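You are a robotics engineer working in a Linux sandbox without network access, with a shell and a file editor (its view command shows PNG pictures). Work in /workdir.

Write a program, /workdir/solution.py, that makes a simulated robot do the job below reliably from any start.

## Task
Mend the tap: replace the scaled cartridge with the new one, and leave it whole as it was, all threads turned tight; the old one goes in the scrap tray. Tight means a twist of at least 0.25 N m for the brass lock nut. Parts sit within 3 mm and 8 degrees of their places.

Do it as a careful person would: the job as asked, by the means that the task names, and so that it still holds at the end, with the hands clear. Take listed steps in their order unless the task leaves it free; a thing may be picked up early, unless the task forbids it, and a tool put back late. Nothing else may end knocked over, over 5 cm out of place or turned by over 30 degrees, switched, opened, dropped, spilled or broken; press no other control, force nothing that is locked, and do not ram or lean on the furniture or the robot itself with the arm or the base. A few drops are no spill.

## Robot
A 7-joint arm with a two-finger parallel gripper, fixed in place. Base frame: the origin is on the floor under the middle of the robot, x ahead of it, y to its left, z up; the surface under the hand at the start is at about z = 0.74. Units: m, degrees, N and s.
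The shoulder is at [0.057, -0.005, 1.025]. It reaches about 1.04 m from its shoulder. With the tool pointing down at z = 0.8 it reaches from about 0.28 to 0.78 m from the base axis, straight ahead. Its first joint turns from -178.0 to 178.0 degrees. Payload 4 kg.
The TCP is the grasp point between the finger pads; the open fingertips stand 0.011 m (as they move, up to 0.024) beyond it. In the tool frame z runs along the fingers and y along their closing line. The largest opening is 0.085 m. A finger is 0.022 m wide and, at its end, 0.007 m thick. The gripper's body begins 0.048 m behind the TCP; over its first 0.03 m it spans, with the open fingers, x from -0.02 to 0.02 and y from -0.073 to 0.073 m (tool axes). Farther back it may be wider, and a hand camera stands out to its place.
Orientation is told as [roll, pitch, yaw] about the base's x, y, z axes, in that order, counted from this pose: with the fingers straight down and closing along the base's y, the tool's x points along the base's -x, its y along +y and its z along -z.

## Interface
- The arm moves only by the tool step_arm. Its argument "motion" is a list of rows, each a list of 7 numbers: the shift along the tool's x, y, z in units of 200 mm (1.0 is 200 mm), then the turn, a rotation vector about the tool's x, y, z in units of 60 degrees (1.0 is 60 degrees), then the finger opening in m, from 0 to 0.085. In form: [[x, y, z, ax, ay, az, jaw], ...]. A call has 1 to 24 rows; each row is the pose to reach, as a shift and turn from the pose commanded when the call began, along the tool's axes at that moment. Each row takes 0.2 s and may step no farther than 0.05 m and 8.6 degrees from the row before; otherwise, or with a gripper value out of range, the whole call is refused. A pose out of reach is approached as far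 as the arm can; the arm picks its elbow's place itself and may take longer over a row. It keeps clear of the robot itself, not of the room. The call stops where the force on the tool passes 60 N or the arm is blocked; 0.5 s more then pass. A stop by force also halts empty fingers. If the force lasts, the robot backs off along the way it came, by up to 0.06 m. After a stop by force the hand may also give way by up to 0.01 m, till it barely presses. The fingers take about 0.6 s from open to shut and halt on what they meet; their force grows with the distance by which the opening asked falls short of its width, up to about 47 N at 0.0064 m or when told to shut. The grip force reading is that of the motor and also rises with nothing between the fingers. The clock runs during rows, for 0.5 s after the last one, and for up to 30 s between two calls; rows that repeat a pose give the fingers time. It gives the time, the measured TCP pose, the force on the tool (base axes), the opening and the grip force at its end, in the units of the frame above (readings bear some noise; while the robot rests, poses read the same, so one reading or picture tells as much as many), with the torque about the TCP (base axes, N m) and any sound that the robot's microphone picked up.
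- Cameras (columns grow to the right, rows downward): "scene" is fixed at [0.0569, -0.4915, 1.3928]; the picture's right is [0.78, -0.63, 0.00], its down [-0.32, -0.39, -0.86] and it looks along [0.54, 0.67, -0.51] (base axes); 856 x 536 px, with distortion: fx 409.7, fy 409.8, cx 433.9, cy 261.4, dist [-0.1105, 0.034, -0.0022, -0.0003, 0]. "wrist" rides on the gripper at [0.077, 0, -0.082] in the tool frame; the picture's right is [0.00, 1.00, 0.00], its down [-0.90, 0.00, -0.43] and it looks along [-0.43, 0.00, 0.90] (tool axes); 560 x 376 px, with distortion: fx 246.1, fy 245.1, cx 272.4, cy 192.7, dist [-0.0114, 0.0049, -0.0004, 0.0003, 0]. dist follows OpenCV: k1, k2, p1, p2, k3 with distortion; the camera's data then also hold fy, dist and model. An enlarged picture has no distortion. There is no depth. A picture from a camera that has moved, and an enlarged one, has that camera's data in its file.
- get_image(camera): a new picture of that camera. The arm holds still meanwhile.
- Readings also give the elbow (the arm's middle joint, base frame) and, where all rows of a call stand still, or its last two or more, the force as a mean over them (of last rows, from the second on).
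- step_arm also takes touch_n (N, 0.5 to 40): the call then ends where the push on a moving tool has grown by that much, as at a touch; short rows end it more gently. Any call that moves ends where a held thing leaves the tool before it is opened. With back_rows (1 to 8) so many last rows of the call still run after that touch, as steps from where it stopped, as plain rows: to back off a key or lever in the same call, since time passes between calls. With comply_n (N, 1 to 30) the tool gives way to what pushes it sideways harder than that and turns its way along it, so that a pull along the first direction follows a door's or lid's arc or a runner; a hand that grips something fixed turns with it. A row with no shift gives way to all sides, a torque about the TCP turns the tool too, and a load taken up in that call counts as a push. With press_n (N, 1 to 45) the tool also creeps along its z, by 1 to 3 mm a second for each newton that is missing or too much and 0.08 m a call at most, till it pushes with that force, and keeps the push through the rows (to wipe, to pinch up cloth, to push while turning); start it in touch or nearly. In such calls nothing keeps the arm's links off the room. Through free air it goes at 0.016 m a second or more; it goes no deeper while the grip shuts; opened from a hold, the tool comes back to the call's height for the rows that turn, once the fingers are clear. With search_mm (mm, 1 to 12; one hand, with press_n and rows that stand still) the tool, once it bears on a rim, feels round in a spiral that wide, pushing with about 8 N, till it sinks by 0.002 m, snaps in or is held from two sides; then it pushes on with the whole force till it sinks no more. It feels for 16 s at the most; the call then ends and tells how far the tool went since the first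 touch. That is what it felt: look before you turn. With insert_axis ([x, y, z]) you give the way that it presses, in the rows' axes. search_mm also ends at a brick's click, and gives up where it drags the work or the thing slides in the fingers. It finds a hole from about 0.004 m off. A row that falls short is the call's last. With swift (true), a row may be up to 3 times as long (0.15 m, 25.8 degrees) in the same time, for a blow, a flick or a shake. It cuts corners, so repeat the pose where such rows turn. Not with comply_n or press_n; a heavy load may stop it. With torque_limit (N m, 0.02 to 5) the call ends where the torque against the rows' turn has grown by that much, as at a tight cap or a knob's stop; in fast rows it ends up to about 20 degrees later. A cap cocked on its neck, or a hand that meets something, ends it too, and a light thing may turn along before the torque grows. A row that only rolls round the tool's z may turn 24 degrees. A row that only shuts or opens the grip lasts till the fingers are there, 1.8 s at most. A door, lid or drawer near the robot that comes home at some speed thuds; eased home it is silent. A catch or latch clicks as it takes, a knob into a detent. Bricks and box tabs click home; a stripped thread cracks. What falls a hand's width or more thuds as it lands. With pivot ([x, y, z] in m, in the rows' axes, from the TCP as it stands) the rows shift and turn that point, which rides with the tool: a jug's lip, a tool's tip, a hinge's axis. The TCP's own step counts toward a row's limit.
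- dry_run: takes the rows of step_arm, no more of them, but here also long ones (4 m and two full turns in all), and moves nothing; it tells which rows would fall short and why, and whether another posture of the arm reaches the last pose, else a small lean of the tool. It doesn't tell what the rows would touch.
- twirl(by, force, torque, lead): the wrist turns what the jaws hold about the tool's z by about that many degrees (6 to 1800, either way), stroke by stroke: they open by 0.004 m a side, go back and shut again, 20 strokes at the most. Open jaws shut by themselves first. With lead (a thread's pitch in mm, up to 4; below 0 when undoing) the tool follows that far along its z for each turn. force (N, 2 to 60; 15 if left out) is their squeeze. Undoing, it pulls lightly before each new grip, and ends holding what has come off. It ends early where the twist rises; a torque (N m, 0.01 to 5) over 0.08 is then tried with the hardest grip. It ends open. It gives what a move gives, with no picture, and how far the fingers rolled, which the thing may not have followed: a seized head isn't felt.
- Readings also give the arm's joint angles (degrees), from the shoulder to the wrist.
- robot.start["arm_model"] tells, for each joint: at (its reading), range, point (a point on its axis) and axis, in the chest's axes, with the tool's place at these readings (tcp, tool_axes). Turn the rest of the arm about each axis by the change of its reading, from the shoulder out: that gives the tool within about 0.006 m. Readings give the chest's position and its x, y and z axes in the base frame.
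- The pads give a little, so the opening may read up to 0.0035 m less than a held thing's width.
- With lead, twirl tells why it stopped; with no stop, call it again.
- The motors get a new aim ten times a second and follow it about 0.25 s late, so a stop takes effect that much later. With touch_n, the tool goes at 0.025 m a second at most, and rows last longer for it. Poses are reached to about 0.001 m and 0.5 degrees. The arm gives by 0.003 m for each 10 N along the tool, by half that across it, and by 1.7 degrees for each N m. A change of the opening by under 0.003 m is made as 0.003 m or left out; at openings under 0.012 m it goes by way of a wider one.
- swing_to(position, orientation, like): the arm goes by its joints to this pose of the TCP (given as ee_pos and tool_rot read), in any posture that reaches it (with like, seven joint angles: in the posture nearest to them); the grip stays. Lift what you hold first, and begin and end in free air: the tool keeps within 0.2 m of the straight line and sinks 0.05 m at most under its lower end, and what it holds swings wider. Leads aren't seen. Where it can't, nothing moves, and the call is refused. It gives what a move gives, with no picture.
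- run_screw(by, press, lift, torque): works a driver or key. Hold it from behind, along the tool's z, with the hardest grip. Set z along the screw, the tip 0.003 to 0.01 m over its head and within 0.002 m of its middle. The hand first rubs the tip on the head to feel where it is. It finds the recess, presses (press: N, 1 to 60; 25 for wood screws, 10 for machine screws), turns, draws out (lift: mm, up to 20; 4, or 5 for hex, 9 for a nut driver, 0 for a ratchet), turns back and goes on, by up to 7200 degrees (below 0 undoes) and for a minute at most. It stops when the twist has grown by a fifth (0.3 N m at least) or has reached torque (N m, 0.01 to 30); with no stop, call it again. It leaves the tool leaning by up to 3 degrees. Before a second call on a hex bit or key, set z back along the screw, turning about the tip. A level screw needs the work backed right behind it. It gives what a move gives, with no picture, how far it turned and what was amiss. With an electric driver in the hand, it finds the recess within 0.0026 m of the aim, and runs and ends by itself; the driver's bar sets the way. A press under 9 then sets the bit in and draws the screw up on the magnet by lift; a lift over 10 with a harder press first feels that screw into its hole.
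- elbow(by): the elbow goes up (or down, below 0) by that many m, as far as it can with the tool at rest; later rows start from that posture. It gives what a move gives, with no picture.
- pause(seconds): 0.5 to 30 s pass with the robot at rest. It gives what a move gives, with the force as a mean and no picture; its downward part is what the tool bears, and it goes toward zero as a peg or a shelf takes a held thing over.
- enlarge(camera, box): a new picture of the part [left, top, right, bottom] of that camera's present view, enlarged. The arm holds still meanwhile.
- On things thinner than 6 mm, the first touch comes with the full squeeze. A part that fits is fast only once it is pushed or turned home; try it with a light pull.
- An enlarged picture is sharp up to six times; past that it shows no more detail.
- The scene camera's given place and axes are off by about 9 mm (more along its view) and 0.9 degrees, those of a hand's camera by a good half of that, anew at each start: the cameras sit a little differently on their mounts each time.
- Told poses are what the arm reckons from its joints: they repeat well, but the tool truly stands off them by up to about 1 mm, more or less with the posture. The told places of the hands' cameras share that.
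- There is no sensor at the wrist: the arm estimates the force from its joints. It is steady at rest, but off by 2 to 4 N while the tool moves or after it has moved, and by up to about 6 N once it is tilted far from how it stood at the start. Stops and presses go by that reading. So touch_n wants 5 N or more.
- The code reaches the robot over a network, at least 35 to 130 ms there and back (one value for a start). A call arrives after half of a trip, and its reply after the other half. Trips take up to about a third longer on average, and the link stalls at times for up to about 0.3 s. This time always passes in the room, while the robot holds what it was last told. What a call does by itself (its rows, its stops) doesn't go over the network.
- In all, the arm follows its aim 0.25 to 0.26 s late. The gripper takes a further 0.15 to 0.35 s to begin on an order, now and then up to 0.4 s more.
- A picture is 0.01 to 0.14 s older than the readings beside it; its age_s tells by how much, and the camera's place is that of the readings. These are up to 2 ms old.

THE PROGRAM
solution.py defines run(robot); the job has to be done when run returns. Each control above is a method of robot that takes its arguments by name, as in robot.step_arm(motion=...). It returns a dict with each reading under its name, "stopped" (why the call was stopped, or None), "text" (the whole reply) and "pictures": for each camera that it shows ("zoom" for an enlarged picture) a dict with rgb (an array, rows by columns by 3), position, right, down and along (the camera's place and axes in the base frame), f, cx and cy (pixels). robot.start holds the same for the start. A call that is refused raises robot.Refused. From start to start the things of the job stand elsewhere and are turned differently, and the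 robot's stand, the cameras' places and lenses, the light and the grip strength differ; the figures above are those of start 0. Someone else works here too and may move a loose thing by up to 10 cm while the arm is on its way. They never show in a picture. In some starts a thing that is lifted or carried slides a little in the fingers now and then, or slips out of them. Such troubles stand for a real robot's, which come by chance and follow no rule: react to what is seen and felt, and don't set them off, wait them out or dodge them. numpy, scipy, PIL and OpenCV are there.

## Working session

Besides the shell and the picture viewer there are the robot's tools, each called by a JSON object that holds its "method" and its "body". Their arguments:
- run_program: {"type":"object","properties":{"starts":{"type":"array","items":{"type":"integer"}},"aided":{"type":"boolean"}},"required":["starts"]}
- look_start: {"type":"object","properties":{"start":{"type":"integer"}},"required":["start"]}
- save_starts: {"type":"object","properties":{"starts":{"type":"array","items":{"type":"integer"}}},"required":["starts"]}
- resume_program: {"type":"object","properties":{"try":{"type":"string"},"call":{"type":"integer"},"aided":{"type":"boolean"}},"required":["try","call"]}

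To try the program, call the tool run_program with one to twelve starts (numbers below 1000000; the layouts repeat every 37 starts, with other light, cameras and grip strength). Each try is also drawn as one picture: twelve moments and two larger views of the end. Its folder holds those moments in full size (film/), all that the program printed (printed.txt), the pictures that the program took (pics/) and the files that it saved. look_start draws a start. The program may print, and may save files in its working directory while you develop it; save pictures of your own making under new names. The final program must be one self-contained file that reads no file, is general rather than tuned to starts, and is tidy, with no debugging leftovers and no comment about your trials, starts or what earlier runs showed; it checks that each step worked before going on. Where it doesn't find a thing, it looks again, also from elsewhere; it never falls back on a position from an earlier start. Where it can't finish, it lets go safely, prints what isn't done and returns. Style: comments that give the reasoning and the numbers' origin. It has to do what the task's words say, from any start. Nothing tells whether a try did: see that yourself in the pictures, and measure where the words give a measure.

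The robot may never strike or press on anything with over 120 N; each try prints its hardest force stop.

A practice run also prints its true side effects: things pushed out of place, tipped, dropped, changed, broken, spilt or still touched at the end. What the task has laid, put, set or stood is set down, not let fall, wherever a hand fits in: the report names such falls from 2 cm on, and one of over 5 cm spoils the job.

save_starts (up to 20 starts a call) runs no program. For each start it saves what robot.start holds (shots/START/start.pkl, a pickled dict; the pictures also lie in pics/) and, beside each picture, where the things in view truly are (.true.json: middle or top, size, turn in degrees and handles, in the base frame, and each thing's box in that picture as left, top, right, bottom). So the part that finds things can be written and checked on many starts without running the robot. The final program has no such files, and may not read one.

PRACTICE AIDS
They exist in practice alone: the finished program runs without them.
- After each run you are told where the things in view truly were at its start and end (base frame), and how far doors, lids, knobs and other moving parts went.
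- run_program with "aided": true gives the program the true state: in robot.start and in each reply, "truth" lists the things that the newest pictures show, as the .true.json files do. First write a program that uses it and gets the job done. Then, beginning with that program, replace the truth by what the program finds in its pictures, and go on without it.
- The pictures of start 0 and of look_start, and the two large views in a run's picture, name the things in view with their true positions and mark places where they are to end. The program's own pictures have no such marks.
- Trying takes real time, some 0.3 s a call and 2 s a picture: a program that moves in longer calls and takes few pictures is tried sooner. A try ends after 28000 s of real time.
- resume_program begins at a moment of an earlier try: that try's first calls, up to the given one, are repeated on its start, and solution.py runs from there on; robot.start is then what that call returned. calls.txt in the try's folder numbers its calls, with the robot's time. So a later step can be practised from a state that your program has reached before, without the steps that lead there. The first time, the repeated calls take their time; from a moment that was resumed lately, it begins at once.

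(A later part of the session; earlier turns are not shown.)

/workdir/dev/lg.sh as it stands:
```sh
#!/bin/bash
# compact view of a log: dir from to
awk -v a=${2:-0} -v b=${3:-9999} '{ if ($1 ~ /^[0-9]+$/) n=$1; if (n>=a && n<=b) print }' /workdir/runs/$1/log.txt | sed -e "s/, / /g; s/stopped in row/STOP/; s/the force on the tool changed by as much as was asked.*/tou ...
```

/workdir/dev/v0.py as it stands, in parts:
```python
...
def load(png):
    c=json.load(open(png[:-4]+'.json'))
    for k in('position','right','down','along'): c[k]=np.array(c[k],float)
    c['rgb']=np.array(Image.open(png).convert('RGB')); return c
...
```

```bash
cd /workdir; dev/lg.sh 012_start6 0 100 170
```

```text
1 _run_code t10.3 n2 [600.2 0.4 165.7] [-0.1 -0.1 -179.9] F [5.6 2.4 -14.7] Tz -0.01 op 42.1 48 q7 14  
  T mixer lever [0.563 0 0.897] -90.0 tilt 0 [0.881 0.913]
3 _run_code t11.5 n2 [600.3 -1.5 182.3] [0 0 180.0] F [-0.7 2.6 -0.2] Tz 0.04 op 41.0 7 q7 14  ['heard: pop']
  T mixer lever [0.568 0.001 0.868] -87.0 tilt 65 [0.807 0.93]
5 _run_code t12.7 n2 [599.9 -1.7 187.5] [0.1 0 180.0] F [-0.6 0.4 -1.0] Tz 0 op 41.0 48 q7 13  
  T mixer lever [0.568 0 0.873] -87.0 tilt 65 [0.812 0.935]
7 _run_code t13.8 n2 [599.6 -1.1 195.6] [0.1 0 180.0] F [-0.1 0.5 0] Tz -0.02 op 41.0 48 q7 13  
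  T mixer lever [0.567 0.001 0.881] -87.0 tilt 65 [0.82 0.942]
9 _run_code t15.2 n3 [599.6 -0.8 209.3] [0.1 0 180.0] F [-0.3 0.5 -1.1] Tz -0.1 op 41.0 48 q7 13  
  T mixer lever [0.568 0.001 0.895] -87.0 tilt 65 [0.833 0.956]
11 _run_code t16.7 n4 [599.5 -0.7 224.7] [0.1 0 180.0] F [-0.9 1.7 -1.3] Tz -0.08 op 41.0 48 q7 12  
  T mixer lever [0.567 0.001 0.91] -87.0 tilt 65 [0.849 0.972]
13 _run_code t18.3 n4 [599.7 -0.7 240.0] [0.1 0 180.0] F [-0.6 0.1 -1.0] Tz -0.17 op 41.0 48 q7 12  
  T mixer lever [0.568 0.001 0.925] -87.0 tilt 65 [0.864 0.986]
15 _run_code t19.4 n2 [579.1 -50.8 199.5] [0 0.1 -180.0] F [-0.4 1.2 -0.8] Tz 0.01 op 41.0 48 q7 18  
  T mixer lever [0.547 -0.05 0.885] -87.0 tilt 65 [0.824 0.947]
17 _run_code t20.6 n2 [579.4 -101.2 199.2] [0 -0.1 180.0] F [-0.7 1.2 -0.1] Tz -0.04 op 41.0 48 q7 24  
  T mixer lever [0.547 -0.099 0.885] -87.0 tilt 65 [0.824 0.946]
19 _run_code t21.8 n2 [579.5 -150.9 199.2] [0 0 -180.0] F [0 1.0 -0.2] Tz 0.02 op 41.0 48 q7 29  
  T mixer lever [0.547 -0.15 0.885] -87.0 tilt 65 [0.823 0.946]
21 _run_code t23.4 n4 [579.4 -151.8 49.2] [0.1 0.1 179.9] F [0.1 0.5 0.1] Tz 0.05 op 40.3 48 q7 34  
  T mixer lever [0.529 -0.151 0.757] -91.0 tilt 23 [0.719 0.795]
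23 _run_code t25.2 n7 [580.3 -151.0 34.8] [0.1 0 180.0] F [-0.9 1.3 -1.1] Tz 0 op 39.6 48 q7 34 {'touch_n': 6} ['STOP 6: touch
  T mixer lever [0.527 -0.15 0.759] -92.0 tilt 1 [0.742 0.776]
25 _run_code t26.7 n1 [579.7 -151.1 35.3] [0.1 0 180.0] F [-1.1 0.9 0.2] Tz 0.1 op 59.8 0 q7 34  
  T mixer lever [0.522 -0.15 0.75] -92.0 tilt 17 [0.718 0.782]
27 _run_code t27.7 n1 [578.8 -150.0 24.5] [0.1 0 180.0] F [-0.8 1.4 -0.2] Tz 0.04 op 59.8 0 q7 34  
28 _run_code t29.6 n1 [578.6 -149.8 24.5] [0 0 180.0] F [-0.7 1.65 -0.14] Tz 0.04 op 39.6 48 q7 34  
29 _run_code t30.8 n3 [579.4 -150.4 51.0] [0.1 0 180.0] F [-0.2 0.9 -1.6] Tz -0.06 op 39.6 48 q7 34  
  T mixer lever [0.523 -0.15 0.777] -91.0 tilt 17 [0.744 0.809]
31 _run_code t33.2 n7 [579.8 -150.4 22.8] [0 0 180.0] F [-0.9 -0.2 0] Tz 0.12 op 39.2 48 q7 34 {'touch_n': 6} ['STOP 7: touch
  T mixer lever [0.523 -0.15 0.752] -91.0 tilt 12 [0.724 0.78]
33 _run_code t34.6 n1 [579.0 -150.6 22.6] [0 0 180.0] F [-0.83 -0.12 -0.19] Tz 0.12 op 60.1 0 q7 34  
  T mixer lever [0.522 -0.15 0.75] -91.0 tilt 17 [0.718 0.782]
35 _run_code t35.5 n1 [578.9 -149.4 23.8] [0 0 180.0] F [-0.8 0 -0.1] Tz -0.07 op 60.1 0 q7 34  
36 _run_code t37.3 n1 [578.9 -149.6 23.8] [0 0 180.0] F [-0.95 0.15 -0.15] Tz -0.19 op 39.2 48 q7 34  
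37 _run_code t38.7 n3 [579.5 -150.1 49.9] [0.1 0.1 -180.0] F [0.1 0.7 -1.3] Tz 0.02 op 39.2 48 q7 33  
  T mixer lever [0.522 -0.15 0.776] -90.0 tilt 17 [0.744 0.808]
39 _run_code t41.1 n7 [579.5 -150.6 22.8] [0 0.1 180.0] F [0 2.1 0.5] Tz 0.12 op 39.2 47 q7 34 {'touch_n': 6} ['STOP 7: touch
  T mixer lever [0.522 -0.15 0.751] -90.0 tilt 14 [0.721 0.781]
41 _run_code t42.6 n1 [579.7 -149.5 23.0] [0 0.1 180.0] F [0.3 1.8 0.2] Tz 0.06 op 60.5 0 q7 34  
  T mixer lever [0.522 -0.15 0.75] -90.0 tilt 17 [0.718 0.783]
43 _run_code t43.6 n1 [579.5 -149.6 23.7] [0 0.1 180.0] F [0.1 2.2 0.2] Tz -0.02 op 60.5 0 q7 34  
44 _run_code t45.5 n1 [579.5 -149.6 23.9] [0 0.1 180.0] F [0.16 2.06 0.33] Tz -0.02 op 38.9 48 q7 34  
45 _run_code t46.7 n3 [580.1 -148.7 49.9] [0 0.2 180.0] F [-0.6 1.2 -1.3] Tz 0.01 op 38.9 48 q7 33  
  T mixer lever [0.523 -0.15 0.776] -90.0 tilt 17 [0.744 0.809]
```

```bash
cd /workdir; cat > dev/pm.py <<'E'
import sys,pickle,glob,numpy as np
from PIL import Image,ImageDraw
# pm.py cols width run:n,n,n ...
cols,w=int(sys.argv[1]),int(sys.argv[2]); h=w*376//560; fs=[]
for a in sys.argv[3:]:
    r,ns=a.split(':')
    fs+=[glob.glob(f'runs/{r}/p{int(n):03d}_*.pkl')[0] for n in ns.split(',')]
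W=Image.new('RGB',(cols*w,-(-len(fs)//cols)*h))
for k,f in enumerate(fs):
    c=list(pickle.load(open(f,'rb'))['pictures'].values())[0]
    i=Image.fromarray(c['rgb']).resize((w,h),Image.LANCZOS); ImageDraw.Draw(i).text((3,3),f[5:-4],fill=(255,255,0)); W.paste(i,(k%cols*w,k//cols*h))
W.save('pics/a.png')
E
ls runs/011_start13/*.pkl | cut -d/ -f3 | tr '\n' ' ' | cut -c1-1500; python3 dev/pm.py 4 440 011_start13:64,65,94,110,9,18,69,56,49,109,98,114
```

```text
p000_start.pkl p002_all_survey.pkl p004_all_survey.pkl p005_all_survey.pkl p009_pull_in_hand.pkl p011_put_in_hand.pkl p014_all_put.pkl p018_pull_in_hand.pkl p020_put_in_hand.pkl p023_all_put.pkl p035_pull_in_hand.pkl p037_put_in_hand.pkl p040_all_put.pkl p044_pull_in_hand.pkl p046_put_in_hand.pkl p049_all_put.pkl p051_all_pick.pkl p052_all_pick.pkl p054_pick_in_hand.pkl p056_insert_in_hand.pkl p058_insert_in_hand.pkl p060_insert_in_hand.pkl p062_insert_in_hand.pkl p064_all_pick.pkl p065_all_pick.pkl p067_pick_in_hand.pkl p069_insert_in_hand.pkl p071_insert_in_hand.pkl p074_screw_in_hand.pkl p078_screw_in_hand.pkl p082_screw_in_hand.pkl p087_screw_in_hand.pkl p091_screw_in_hand.pkl p093_all_pick.pkl p094_all_pick.pkl p096_pick_in_hand.pkl p098_insert_in_hand.pkl p100_insert_in_hand.pkl p104_insert_in_hand.pkl p107_insert_in_hand.pkl p109_all_pick.pkl p110_all_pick.pkl p112_pick_in_hand.pkl p114_insert_in_hand.pkl p116_insert_in_hand.pkl p118_insert_in_hand.pkl p122_insert_in_hand.pkl p125_insert_in_hand.pkl p127__run_code_all.pkl p128__run_code_all.pkl 
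```

View /workdir/pics/a.png

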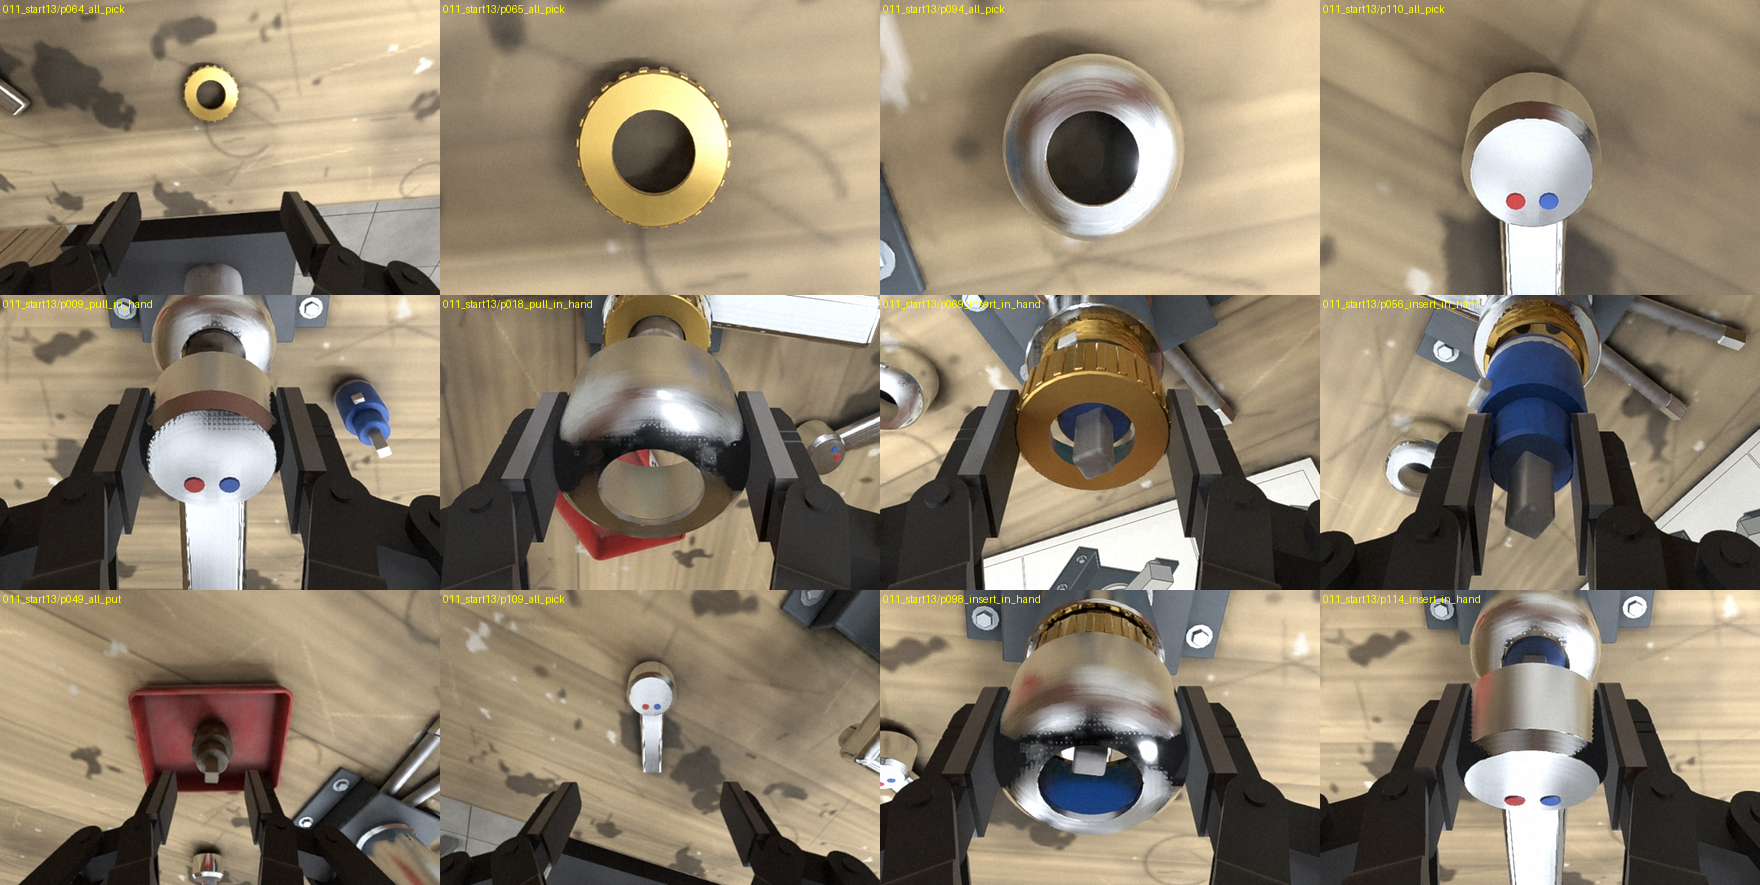

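```bash
cd /workdir; ls; cat src/a_head.py src/b_arm.py src/c_view.py
```

```text
dev
lib0.py
mont.py
pics
runs
shots
solution.py
src
start0
summ.py
t1.py
import cv2
import numpy as np
from scipy.optimize import least_squares, minimize
from scipy.spatial.transform import Rotation

BENCH = 0.74
UP = np.array([0.0, 0.0, 1.0])


def unit(angle):
    """Level unit vector at this heading (degrees)."""
    return np.array([np.cos(np.radians(angle)), np.sin(np.radians(angle))])


def heading(v):
    return float(np.degrees(np.arctan2(v[1], v[0])))


def wrap(angle):
    return (angle + 180.0) % 360.0 - 180.0


def at(xy, height):
    """The point that high above the bench."""
    return np.array([xy[0], xy[1], BENCH + height])


def tool_axes(roll, pitch, yaw):
    """Columns: the tool's axes in the base frame, for angles as the robot tells them."""
    return Rotation.from_euler("xyz", [roll, pitch, yaw], degrees=True).as_matrix() @ np.diag([-1.0, 1.0, -1.0])


class Arm:
    """Collects rows with to() and wait(), and sends them with run()."""

    def __init__(self, robot):
        self.robot = robot
        self.reading = robot.start
        self.base = np.array(robot.start["arm_model"]["point"][0][:2]) + robot.start["chest position"][:2]
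        self.jaw = min(0.085, self.reading["opening"])
        self.lean = 0.0
        self.queue = []
        # The last joint reads about twist - 180, which tells on which side of its dead zone the hand is.
        self.yaw = self.bearing(self.reading["ee_pos"]) + self.reading["joint angles"][6] + 180.0
        self.sync()

    def bearing(self, xy):
        return heading(np.asarray(xy)[:2] - self.base)

    def sync(self):
        self.pos = self.sent_pos = self.here()
        self.sent_axes = tool_axes(*self.reading["tool_rot"])
        self.yaw += wrap(heading(self.sent_axes[:, 1]) - 90.0 - self.yaw)

    def here(self):
        return np.array(self.reading["ee_pos"], float)

    def to(self, pos=None, yaw=None, lean=None, jaw=None, step=0.045, turn=8.0):
        start = np.r_[self.pos, self.yaw, self.lean]
        self.pos = self.pos if pos is None else np.array(pos, float)
        self.yaw = self.yaw if yaw is None else yaw
        self.lean = self.lean if lean is None else lean
        self.jaw = self.jaw if jaw is None else jaw
        change = np.r_[self.pos, self.yaw, self.lean] - start
        count = max(1, int(np.ceil(max(np.linalg.norm(change[:3]) / step, np.linalg.norm(change[3:]) / turn))))
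        self.queue += [(start + change * i / count, self.jaw) for i in range(1, count + 1)]
        return self

    def wait(self, rows):
        self.queue += [(np.r_[self.pos, self.yaw, self.lean], self.jaw)] * rows
        return self

    def run(self, **options):
        queue, self.queue = self.queue, []
        for first in range(0, len(queue), 24):
            rows, spin, long_rows = [], np.zeros(3), False
            last_pos, last_axes = self.sent_pos, self.sent_axes
            for pose, jaw in queue[first:first + 24]:
                axes = tool_axes(0.0, pose[4], pose[3])
                vector = Rotation.from_matrix(self.sent_axes.T @ axes).as_rotvec(degrees=True)
                if np.linalg.norm(vector - spin) > 180.0:
                    vector *= 1.0 - 360.0 / np.linalg.norm(vector)
                spin = vector
                long_rows |= np.linalg.norm(pose[:3] - last_pos) > 0.0495
                long_rows |= np.degrees(Rotation.from_matrix(last_axes.T @ axes).magnitude()) > 8.55
                last_pos, last_axes = pose[:3], axes
                rows.append(np.r_[self.sent_axes.T @ (pose[:3] - self.sent_pos) / 0.2, spin / 60.0, jaw].tolist())
            extra = {"swift": True} if long_rows else {}
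            self.reading = self.robot.step_arm(motion=rows, **options, **extra)
            self.sent_pos, self.sent_axes = last_pos, last_axes
            if self.reading["stopped"]:
                self.sync()
                break
        return self.reading


class Grid:
    """A square patch of a level plane: rows run along the base's x, columns along its y."""

    def __init__(self, centre, half, cell):
        self.cell = cell
        self.size = 2 * int(round(half / cell)) + 1
        self.corner = np.array(centre[:2], float) - cell * (self.size // 2)
        self.xy = self.corner + cell * np.stack(np.indices((self.size, self.size)), axis=-1)

    def place(self, row_col):
        return self.corner + self.cell * np.asarray(row_col, float)

    def index(self, xy):
        return (np.asarray(xy)[..., :2] - self.corner) / self.cell


def camera_axes(picture):
    return Rotation.from_matrix(np.column_stack([picture[k] for k in ("right", "down", "along")])).as_matrix()


class View:
    """A picture of the hand camera. 'mount' is the camera's error on its bracket, shared by all views."""

    def __init__(self, picture, camera, opening):
        self.rgb, self.mount, self.opening = picture["rgb"], camera.mount, opening
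        self.told_pos = np.array(picture["position"], float)
        self.told_axes = camera_axes(picture)
        self.focal = np.array([picture["f"], picture.get("fy", picture["f"])])
        self.centre = np.array([picture["cx"], picture["cy"]])
        self.dist = np.array(picture.get("dist", np.zeros(5)), float)
        self.tool = self.told_axes @ camera.axes_in_tool.T
        self.tcp = self.told_pos - self.tool @ camera.pos_in_tool

    def pose(self):
        return (self.told_pos + self.told_axes @ self.mount[:3],
                self.told_axes @ Rotation.from_rotvec(self.mount[3:]).as_matrix())

    def project(self, points):
        pos, axes = self.pose()
        local = (np.asarray(points, float) - pos) @ axes
        depth = np.maximum(local[..., 2], 1e-3)
        x, y = np.clip(local[..., 0] / depth, -3, 3), np.clip(local[..., 1] / depth, -3, 3)
        k1, k2, p1, p2, k3 = self.dist
        r2 = x * x + y * y
        gain = 1 + r2 * (k1 + r2 * (k2 + r2 * k3))
        bent = np.stack([x * gain + 2 * p1 * x * y + p2 * (r2 + 2 * x * x),
                         y * gain + 2 * p2 * x * y + p1 * (r2 + 2 * y * y)], axis=-1)
        return self.centre + self.focal * bent

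    def on_level(self, pixels, height):
        """Where these pixels' rays meet the level that high above the bench."""
        matrix = np.array([[self.focal[0], 0, self.centre[0]], [0, self.focal[1], self.centre[1]], [0, 0, 1]])
        flat = cv2.undistortPoints(np.asarray(pixels, float).reshape(-1, 1, 2), matrix, self.dist).reshape(-1, 2)
        pos, axes = self.pose()
        rays = np.c_[flat, np.ones(len(flat))] @ axes.T
        return pos[:2] + rays[:, :2] * ((BENCH + height - pos[2]) / rays[:, 2:])

    def clear(self):
        """Mask of the pixels that the hand does not hide: boxes round pads and knuckles, with 7 mm to spare."""
        mask = np.ones(self.rgb.shape[:2], np.uint8)
        inner, tip = self.opening / 2 - 0.007, reach_of_tips(self.opening) + 0.007
        for side in (1, -1):
            for x, y, z in ((0.017, (inner, inner + 0.032), (-0.025, tip)), (0.027, (inner - 0.005, 0.08), (-0.05, -0.008)),
                            (0.027, (0.0, 0.08), (-0.06, -0.04))):
                corners = np.array([[a, side * b, c] for a in (-x, x) for b in y for c in z]) @ self.tool.T + self.tcp
                cv2.fillConvexPoly(mask, cv2.convexHull(self.project(corners).astype(np.int32)), 0)
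        return mask

    def flat(self, image, grid, height=0.0):
        """The image, as it lies on the level that high above the bench."""
        pixels = self.project(np.dstack([grid.xy, np.full(grid.xy.shape[:2], BENCH + height)])).astype(np.float32)
        return cv2.remap(image, pixels[..., 0], pixels[..., 1], cv2.INTER_LINEAR)


def reach_of_tips(opening):
    """How far the fingertips stand beyond the TCP: 11 mm open, 24 mm shut, on the arc of the finger links."""
    return 0.024 - 0.013 * (opening / 0.085) ** 2


class Camera:
    """Finds the camera's error on its bracket: only with the right one do all views agree about the bench's marks."""

    def __init__(self, start):
        tool, picture = tool_axes(*start["tool_rot"]), start["pictures"]["wrist"]
        self.pos_in_tool = tool.T @ (np.array(picture["position"]) - start["ee_pos"])
        self.axes_in_tool = tool.T @ camera_axes(picture)
        self.mount = np.zeros(6)
        self.seen, self.pairs = [], []

    def add(self, view):
        pos = view.pose()[0]
        drop = pos[2] - BENCH
        grid = Grid(pos, min(0.5, 1.3 * drop), 0.0012)
        grey = cv2.cvtColor(view.flat(view.rgb, grid), cv2.COLOR_RGB2GRAY)
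        mask = cv2.erode(view.flat(view.clear(), grid), np.ones((15, 15), np.uint8))
        keys, words = cv2.SIFT_create(1500, contrastThreshold=0.012).detectAndCompute(grey, mask)
        if len(keys) < 10:
            return
        # OpenCV's SIFT tells places a quarter pixel too far down and right.
        spots = grid.place(np.array([k.pt[::-1] for k in keys]) - 0.25)
        pixels = view.project(np.c_[spots, np.full(len(spots), BENCH)])
        for other, other_pixels, other_words in self.seen:
            near = np.linalg.norm(spots[:, None] - other.on_level(other_pixels, 0.0)[None], axis=2) < 0.05
            found = cv2.BFMatcher().knnMatch(words, other_words, k=2, mask=near.astype(np.uint8))
            good = np.array([(m[0].queryIdx, m[0].trainIdx) for m in found if len(m) == 2 and m[0].distance < 0.7 * m[1].distance])
            if len(good) >= 8:
                self.pairs.append((view, pixels[good[:, 0]], other, other_pixels[good[:, 1]]))
        self.seen.append((view, pixels, words))

    def solve(self):
        def misfit(mount):
            self.mount[:] = mount
            gaps = [(a.on_level(pa, 0.0) - b.on_level(pb, 0.0)).ravel() / 0.0008 for a, pa, b, pb in self.pairs]
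            return np.concatenate(gaps + [mount / np.repeat([0.006, 0.01], 3)])

        for loss, scale in (("soft_l1", 2.0), ("cauchy", 1.0)):
            fit = least_squares(misfit, self.mount.copy(), loss=loss, f_scale=scale, x_scale=0.005)
            self.mount[:] = fit.x
        return int((np.abs(fit.fun[:-6]).reshape(-1, 2).max(axis=1) < 2).sum())
```

```bash
cd /workdir; cat dev/log.py dev/aided1.py dev/survey.py dev/x.sh dev/lg.sh dev/pm.py; ls runs; ls runs/011_start4 | head -80
```

```text
# ---------------------------------------------------------------- development only
import pickle, sys
class Spy:
    """Logs every call and keeps every picture."""
    def __init__(s, robot):
        s.r=robot; s.start=robot.start; s.Refused=robot.Refused; s.n=0; s.tag=''; s.truth={}; s.f=open('log.txt','w'); s.last=robot.start
        s.keep(robot.start,'start')
    def say(s,*a):
        print(*a,file=s.f,flush=True)
    def keep(s,r,name):
        for t in r.get('truth') or []:
            if 'centre' in t: s.truth[t['name']]=t
        if r['pictures']:
            pics={k:v for k,v in r['pictures'].items() if k!='scene' or name!='start'}
            pickle.dump(dict(pictures=pics,truth=r.get('truth'),reading={k:v for k,v in s.last.items() if k not in('pictures','truth')}),open(f'p{s.n:03d}_{name}.pkl','wb'))
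    def __getattr__(s,name):
        def call(**kw):
            r=getattr(s.r,name)(**kw); s.n+=1
            tag=[]; f=sys._getframe(1)
            while f and len(tag)<2:
                if f.f_code.co_name not in('run','call','look','zoom','grip','release','<lambda>','<module>','send'): tag.append(f.f_code.co_name)
                f=f.f_back
            if 'ee_pos' in r:
                s.last=r
                keys=('mean force','time','ee_pos','tool_rot','ft_','opening','grip_force','joint angles','elbow','chest','joints allow')
                x=[l[:110] for l in r['text'].split('\n') if not l.startswith(keys)]
                o={k:v for k,v in kw.items() if k not in('motion','swift')}
                p=r['ee_pos']
                s.say(s.n,tag[0],f"t{r['time']} n{len(kw.get('motion',[]))} [{p[0]*1e3:.1f} {p[1]*1e3:.1f} {(p[2]-.74)*1e3:.1f}]",r['tool_rot'],'F',r.get('mean force',r['ft_force']),'Tz',r['ft_torque'][2],'op',round(r['opening']*1e3,1),round(r['grip_force']),'q7',round(r['joint angles'][6]),o or '',x or '')
            s.keep(r,'_'.join(tag[::-1]))
            return r
        return call
    def tell(s,*names):
        for n,t in s.truth.items():
            if any(k in n for k in names): s.say('     T',n,t['centre'],t['yaw'],'tilt',t['tilt'],t['foot_top_z'])

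PARTS=dict(lever=dict(w=0.042,grip=0.024,seat=0.141,rim=0.156,key='lever'),shroud=dict(w=0.055,grip=0.022,seat=0.105,rim=0.125,key='shroud'),
  nut=dict(w=0.048,grip=0.0225,seat=0.108,rim=0.126,key='nut'),old=dict(w=0.024,grip=0.062,seat=0.085,rim=0.122,key='scaled'),new=dict(w=0.024,grip=0.062,seat=0.085,rim=0.122,key='new cart'))
class Job:
    def __init__(s,robot):
        s.robot=robot; s.arm=Arm(robot); s.cam=Camera(robot.start); s.spots={}
    def T(s,key):
        return [t for n,t in s.robot.truth.items() if key in n][0]
    def axis_of(s,name):
        t=s.T(PARTS[name]['key']); d=t['yaw']-90
        off={'lever':0.0372,'old':0.0015,'new':0.0015}.get(name,0)
        return np.array(t['centre'][:2])-off*unit(d),d
    def look(s):
        return View(s.robot.get_image(camera='wrist')['pictures']['wrist'],s.cam,s.arm.reading['opening'])
    def zoom(s,P,size):
        c=s.robot.start['pictures']['wrist']; R=tool_axes(*s.arm.reading['tool_rot'])
        d=(R@s.cam.axes_in_tool).T@(P-s.arm.here()-R@s.cam.pos_in_tool)
        u,v=c['cx']+c['f']*d[0]/d[2],c['cy']+c['f']*d[1]/d[2]; h=c['f']*size/d[2]/2
        s.robot.enlarge(camera='wrist',box=[max(0,int(u-h*1.49)),max(0,int(v-h)),min(560,int(u+h*1.49)),min(376,int(v+h))])
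    def in_hand(s,name):
        s.zoom(s.arm.here()-UP*(0.02 if name in('old','new') else 0.005),0.085); s.robot.tell(PARTS[name]['key'])
    def yaw_near(s,xy,yaw,period=360):
        mid=s.arm.bearing(xy)+180
        return mid+(yaw-mid+period/2)%period-period/2
    def survey(s):
        arm=s.arm; tw=arm.yaw-arm.bearing(arm.pos)
        p=arm.base+0.45*unit(arm.bearing(arm.pos))
        arm.to(at(p,0.38),yaw=arm.bearing(p)+(90 if tw<180 else 270),step=0.06,turn=16).wait(2).run(); s.look()
        t=s.T('shroud'); s.tap=np.array(t['centre'][:2]); s.front=t['yaw']-90; b=arm.bearing(s.tap)
        arm.to(at(s.tap-0.07*unit(b),0.33),yaw=b+180,step=0.06,turn=16).wait(2).run(); s.look(); s.zoom(at(s.tap,0.02),0.2)
        s.tray=np.array(s.T('tray')['centre'][:2]) if any('tray' in n for n in s.robot.truth) else np.array([t for t in s.robot.start['truth'] if 'tray' in t['name']][0]['top'][:2])
        s.obst=[(s.tap+unit(s.front)*k,0.07) for k in(0,0.05,0.1)]+[(s.tray,0.08),(s.axis_of('new')[0],0.02)]
    def spot(s,name):
        best=None
        for r in np.arange(0.30,0.58,0.02):
            for a in np.arange(-50,50,3):
                p=s.arm.base+r*unit(s.arm.bearing(s.tap)+a); u=unit(s.arm.bearing(p))
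                if (p-s.tap)@unit(s.front)>0.29 or (p-s.tap)@unit(s.front)<0: continue
                pts=[(p,0.075),(p+0.05*u,0.04)]+([(p-0.07*u,0.04)] if name=='lever' else [])
                if min(np.linalg.norm(q-o)-a_-b_ for q,a_ in pts for o,b_ in s.obst)<0.01: continue
                c=np.linalg.norm(p-s.tap)
                if best is None or c<best[0]: best=(c,p)
        p=best[1]; s.obst.append((p,0.03))
        if name=='lever': s.obst.append((p-0.07*unit(s.arm.bearing(p)),0.03))
        s.spots[name]=p
        return p
    def pull(s,name,yaw):
        P=PARTS[name]; arm=s.arm; h=P['seat']+P['grip']
        arm.to(at(arm.pos,max(0.2,arm.pos[2]-BENCH)),jaw=min(0.085,P['w']+0.022)).to(at(s.tap,0.2),yaw=yaw,step=0.06,turn=16).to(at(s.tap,h),step=0.02).wait(1).run()
        arm.to(jaw=0).wait(1).run()
        if name=='nut': s.unscrew()
        else: arm.to(at(s.tap,h+0.03),step=0.005)
        arm.to(at(s.tap,max(0.195,arm.pos[2]-BENCH)),step=0.01).run(); s.in_hand(name)
    def unscrew(s):
        arm=s.arm; b=arm.bearing(s.tap)
        for k in range(7):
            z=arm.here()[2]
            arm.to(np.r_[s.tap,z+0.004]).to(yaw=b+325,turn=20).run()
            if arm.here()[2]-z>0.003: 
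                arm.to(np.r_[s.tap,z+0.009]).run()
                if arm.here()[2]-z>0.007: break
            z=arm.here()[2]
            arm.to(np.r_[s.tap,z]).to(jaw=0.062).to(yaw=b+35,turn=20).wait(1).to(jaw=0).wait(1).run()
    def put(s,name,p,floor=0.0):
        P=PARTS[name]; arm=s.arm
        arm.to(at(p,arm.pos[2]-BENCH),yaw=arm.bearing(p)+180,turn=12).to(at(p,floor+P['grip']+0.02)).run(); s.in_hand(name)
        arm.to(at(p,floor+P['grip']-0.006),step=0.005).run(touch_n=6)
        arm.to(jaw=min(0.085,P['w']+0.02)).to(at(p,0.1),step=0.03).run()
        s.look(); s.robot.tell(P['key'])
    def pick(s,name,p):
        P=PARTS[name]; arm=s.arm; b=arm.bearing(p); h=0.2 if name=='new' else 0.11
        arm.to(at(arm.pos,0.2),jaw=0.085).to(at(p-0.05*unit(b),0.2),yaw=b+180,step=0.06,turn=16).to(at(p-0.05*unit(b),h)).wait(2).run()
        s.look(); s.robot.tell(P['key']); p,d=s.axis_of(name); s.zoom(at(p,0.02),0.09)
        yaw=b+180
        if name=='lever': yaw=s.yaw_near(p,d,180)
        if name=='new':
            def cost(y):
                ins=s.yaw_near(s.tap,y+s.front-d)-arm.bearing(s.tap)
                pts=[p+0.06*unit(y+90),p-0.06*unit(y+90),p-0.09*unit(y)]
                cl=min(np.linalg.norm(q-s.tap-unit(s.front)*k) for q in pts for k in(0,0.06,0.12))
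                far=(p-0.09*unit(y)-s.tap)@unit(s.front+180)
                return max(0,abs(ins-180)-130)+max(0,0.07-cl)*3000+max(0,far-0.1)*1000+abs(y-b-180)*0.05
            yaw=min(np.arange(b+45,b+316,5),key=cost)
        arm.to(at(p,h),yaw=yaw,jaw=min(0.085,P['w']+0.02),turn=16).to(at(p,P['grip']+0.02)).to(at(p,P['grip']),step=0.01).wait(1).to(jaw=0).wait(1).run()
        s.in_hand(name)
        return d-yaw
    def insert(s,name,yaw):
        P=PARTS[name]; arm=s.arm
        arm.to(at(arm.pos,0.197)).to(at(s.tap,0.197),yaw=yaw,turn=12).to(at(s.tap,P['rim']+P['grip']+0.005),step=0.012).wait(2).run(); s.in_hand(name)
        arm.sync()
        arm.to(at(s.tap,P['seat']+P['grip']-0.005),step=0.004).run(touch_n=7); s.in_hand(name)
        gap=arm.here()[2]-BENCH-P['seat']-P['grip']
        if gap>0.009:
            arm.wait(3).run(press_n=10,search_mm=3); arm.sync(); s.in_hand(name)
        if name=='nut': return
        for k in (1,2,3):
            arm.to(at(s.tap,P['seat']+P['grip']-0.007*k),step=0.003).wait(2).run()
            if name=='new' : break
        z=arm.here()[2]; s.in_hand(name)
        if name!='new': arm.to(np.r_[s.tap,z+0.002],step=0.005).wait(3).run()
        arm.to(np.r_[s.tap,z]).to(jaw=P['w']+0.02).to(at(s.tap,0.2),step=0.02).run(); s.in_hand(name)
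    def screw(s):
        arm=s.arm; b=arm.bearing(s.tap)
        for k in range(7):
            z=arm.here()[2]
            arm.to(np.r_[s.tap,z-0.003]).run()
            arm.to(yaw=b+35,turn=20 if k<3 else 6).run(torque_limit=0.45); stop=arm.reading['stopped']
            s.in_hand('nut')
            if stop:
                arm.wait(3).run()
                arm.to(yaw=arm.yaw-4,turn=0.5).wait(2).run(torque_limit=0.45)
                break
            z=arm.here()[2]
            arm.to(np.r_[s.tap,z]).to(jaw=0.062).to(yaw=b+325,turn=20).wait(1).to(jaw=0).wait(1).run()
        arm.sync(); arm.to(jaw=0.066).to(at(s.tap,0.2),step=0.02).run(); s.in_hand('nut')
    def all(s):
        s.survey(); arm=s.arm; b=arm.bearing(s.tap)
        s.pull('lever',s.yaw_near(s.tap,s.front,180)); s.put('lever',s.spot('lever'))
        s.pull('shroud',b+90); s.put('shroud',s.spot('shroud'))
        s.pull('nut',b+35); s.put('nut',s.spot('nut'))
        s.pull('old',b+180)
        p=s.tray; r=np.linalg.norm(p-arm.base)
        if r>0.68: p=p-min(0.025,r-0.68)*unit(arm.bearing(p))
        s.put('old',p,0.004)
        d=s.pick('new',s.axis_of('new')[0]); s.insert('new',s.yaw_near(s.tap,s.front-d))
        s.pick('nut',s.spots['nut']); s.insert('nut',b+325); s.screw()
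        s.pick('shroud',s.spots['shroud']); s.insert('shroud',b+180)
        d=s.pick('lever',s.spots['lever']); s.insert('lever',s.yaw_near(s.tap,s.front-d))
        arm.to(at(s.tap-0.07*unit(b),0.3),jaw=0.085).wait(2).run(); s.look(); s.zoom(at(s.tap,0.1),0.16)
def run(robot):
    Job(Spy(robot)).all()


def show(arm,t=''):
    l=arm.reading; print(t,'t',l['time'],l['ee_pos'],'err',np.round((arm.here()-arm.pos)*1000,1),l['tool_rot'],round(wrap(arm.yaw),1),'q',l['joint angles'],l['stopped'])
def snap(robot,arm,name,P=None,size=0.07):
    import pickle
    r=robot.get_image(camera='wrist'); pickle.dump(r,open(name+'.pkl','wb'))
    if P is not None:
        c=r['pictures']['wrist']; d=P-c['position']; z=d@c['along']
        u,v=c['cx']+c['f']*(d@c['right'])/z, c['cy']+c['f']*(d@c['down'])/z; h=c['f']*size/z/2
        r=robot.enlarge(camera='wrist',box=[max(0,int(u-h*1.49)),max(0,int(v-h)),int(u+h*1.49),int(v+h)]); pickle.dump(r,open(name+'z.pkl','wb'))
    return r
def run(robot):
    import pickle
    pickle.dump(robot.start,open('vA.pkl','wb'))
    arm=Arm(robot); show(arm)
    T={t['name']:t for t in robot.start['truth']}
    tray=np.array(T['scrap tray'].get('top',T['scrap tray'].get('centre'))[:2])
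    b=arm.bearing(tray); tw=arm.yaw-arm.bearing(arm.pos)
    p=arm.base+0.45*unit((b+arm.bearing(arm.pos))/2)
    arm.to(at(p,0.38),yaw=arm.bearing(p)+(90 if tw<180 else 270),step=0.06,turn=16).wait(2).run(); show(arm,'B')
    r=snap(robot,arm,'vB'); T.update({t['name']:t for t in r['truth']})
    tap=np.array(T['chrome dome shroud']['centre'][:2]); b=arm.bearing(tap)
    p=tap-0.07*unit(b)
    arm.to(at(p,0.33),yaw=b+180,step=0.06,turn=16).wait(2).run(); show(arm,'C')
    r=snap(robot,arm,'vC',at(tap,0.02),0.2); T.update({t['name']:t for t in r['truth']})
    p=tap-0.05*unit(b)
    arm.to(at(p,0.225)).wait(2).run(); show(arm,'D')
    snap(robot,arm,'vD',at(tap,0.10),0.13)
    c=np.array(T['new cartridge']['centre'][:2]); b=arm.bearing(c)
    p=c-0.06*unit(b)
    arm.to(at(p,0.225),yaw=b+180).wait(2).run(); show(arm,'E')
    snap(robot,arm,'vE',at(c,0.04),0.09)
#!/bin/bash
# run a dev script behind the sources
cd /workdir; f=$1; shift; cat src/[a-y]_*.py $f > /tmp/x.py; python3 /tmp/x.py "$@"
#!/bin/bash
# compact view of a log: dir from to
awk -v a=${2:-0} -v b=${3:-9999} '{ if ($1 ~ /^[0-9]+$/) n=$1; if (n>=a && n<=b) print }' /workdir/runs/$1/log.txt | sed -e "s/, / /g; s/stopped in row/STOP/; s/the force on the tool changed by as much as was asked.*/touch/; s/: the commanded.*//; s/-0\.0\b/0/g; s/\b0\.0\b/0/g; s/chrome //; s/^     T/  T/" | cut -c1-${4:-200}
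import sys,pickle,glob,numpy as np
from PIL import Image,ImageDraw
# pm.py cols width run:n,n,n ...
cols,w=int(sys.argv[1]),int(sys.argv[2]); h=w*376//560; fs=[]
for a in sys.argv[3:]:
    r,ns=a.split(':')
    fs+=[glob.glob(f'runs/{r}/p{int(n):03d}_*.pkl')[0] for n in ns.split(',')]
W=Image.new('RGB',(cols*w,-(-len(fs)//cols)*h))
for k,f in enumerate(fs):
    c=list(pickle.load(open(f,'rb'))['pictures'].values())[0]
    i=Image.fromarray(c['rgb']).resize((w,h),Image.LANCZOS); ImageDraw.Draw(i).text((3,3),f[5:-4],fill=(255,255,0)); W.paste(i,(k%cols*w,k//cols*h))
W.save('pics/a.png')
002_start1
004_start0
005_start0
006_start0
007_start0
008_start0
009_start0
010_start11
010_start13
010_start24
010_start32
010_start4
010_start6
011_start13
011_start24
011_start4
011_start6
012_start6
calls.txt
film
film.png
log.txt
p000_start.pkl
p002_all_survey.pkl
p004_all_survey.pkl
p005_all_survey.pkl
p009_pull_in_hand.pkl
p011_put_in_hand.pkl
p014_all_put.pkl
p018_pull_in_hand.pkl
p020_put_in_hand.pkl
p023_all_put.pkl
p035_pull_in_hand.pkl
p037_put_in_hand.pkl
p040_all_put.pkl
p044_pull_in_hand.pkl
p046_put_in_hand.pkl
p049_all_put.pkl
p051_all_pick.pkl
p052_all_pick.pkl
p054_pick_in_hand.pkl
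p056_insert_in_hand.pkl
p058_insert_in_hand.pkl
p060_insert_in_hand.pkl
p062_insert_in_hand.pkl
p064_all_pick.pkl
p065_all_pick.pkl
p067_pick_in_hand.pkl
p069_insert_in_hand.pkl
p071_insert_in_hand.pkl
p074_screw_in_hand.pkl
p078_screw_in_hand.pkl
p082_screw_in_hand.pkl
p087_screw_in_hand.pkl
p091_screw_in_hand.pkl
p093_all_pick.pkl
p094_all_pick.pkl
p096_pick_in_hand.pkl
p098_insert_in_hand.pkl
p100_insert_in_hand.pkl
p104_insert_in_hand.pkl
p107_insert_in_hand.pkl
p109_all_pick.pkl
p110_all_pick.pkl
p112_pick_in_hand.pkl
p114_insert_in_hand.pkl
p116_insert_in_hand.pkl
p118_insert_in_hand.pkl
p122_insert_in_hand.pkl
p125_insert_in_hand.pkl
p127__run_code_all.pkl
p128__run_code_all.pkl
pics
printed.txt
solution.py
```

```bash
cd /workdir; python3 dev/pm.py 3 560 011_start4:0,2,4,5,14,51,52,65,94,110,127,128; cat shots/0/pics/*wrist*.true.json | head -c 3000; ls shots/0 shots/0/pics
```

```text
{"time_s": 0.0, "things": [{"name": "new cartridge", "centre": [0.712, -0.084, 0.775], "size": [0.035, 0.038, 0.071], "yaw": 90.0, "tilt": 0, "foot_top_z": [0.74, 0.811], "box": [339, 252, 357, 279]}, {"name": "chrome dome shroud", "centre": [0.65, 0.05, 0.861], "size": [0.055, 0.055, 0.032], "yaw": -90.0, "tilt": 0, "foot_top_z": [0.845, 0.878], "box": [415, 258, 448, 280]}, {"name": "chrome mixer lever", "centre": [0.613, 0.05, 0.897], "size": [0.042, 0.117, 0.031], "yaw": -90.0, "tilt": 0, "foot_top_z": [0.881, 0.913], "box": [430, 250, 474, 299]}, {"name": "scrap tray", "top": [0.655, 0.228, 0.744], "size": [0.124, 0.094], "yaw": -104.0}]}shots/0:
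pics
start.pkl

shots/0/pics:
000_scene.json
000_scene.png
000_scene.true.json
000_wrist.json
000_wrist.png
000_wrist.true.json
```

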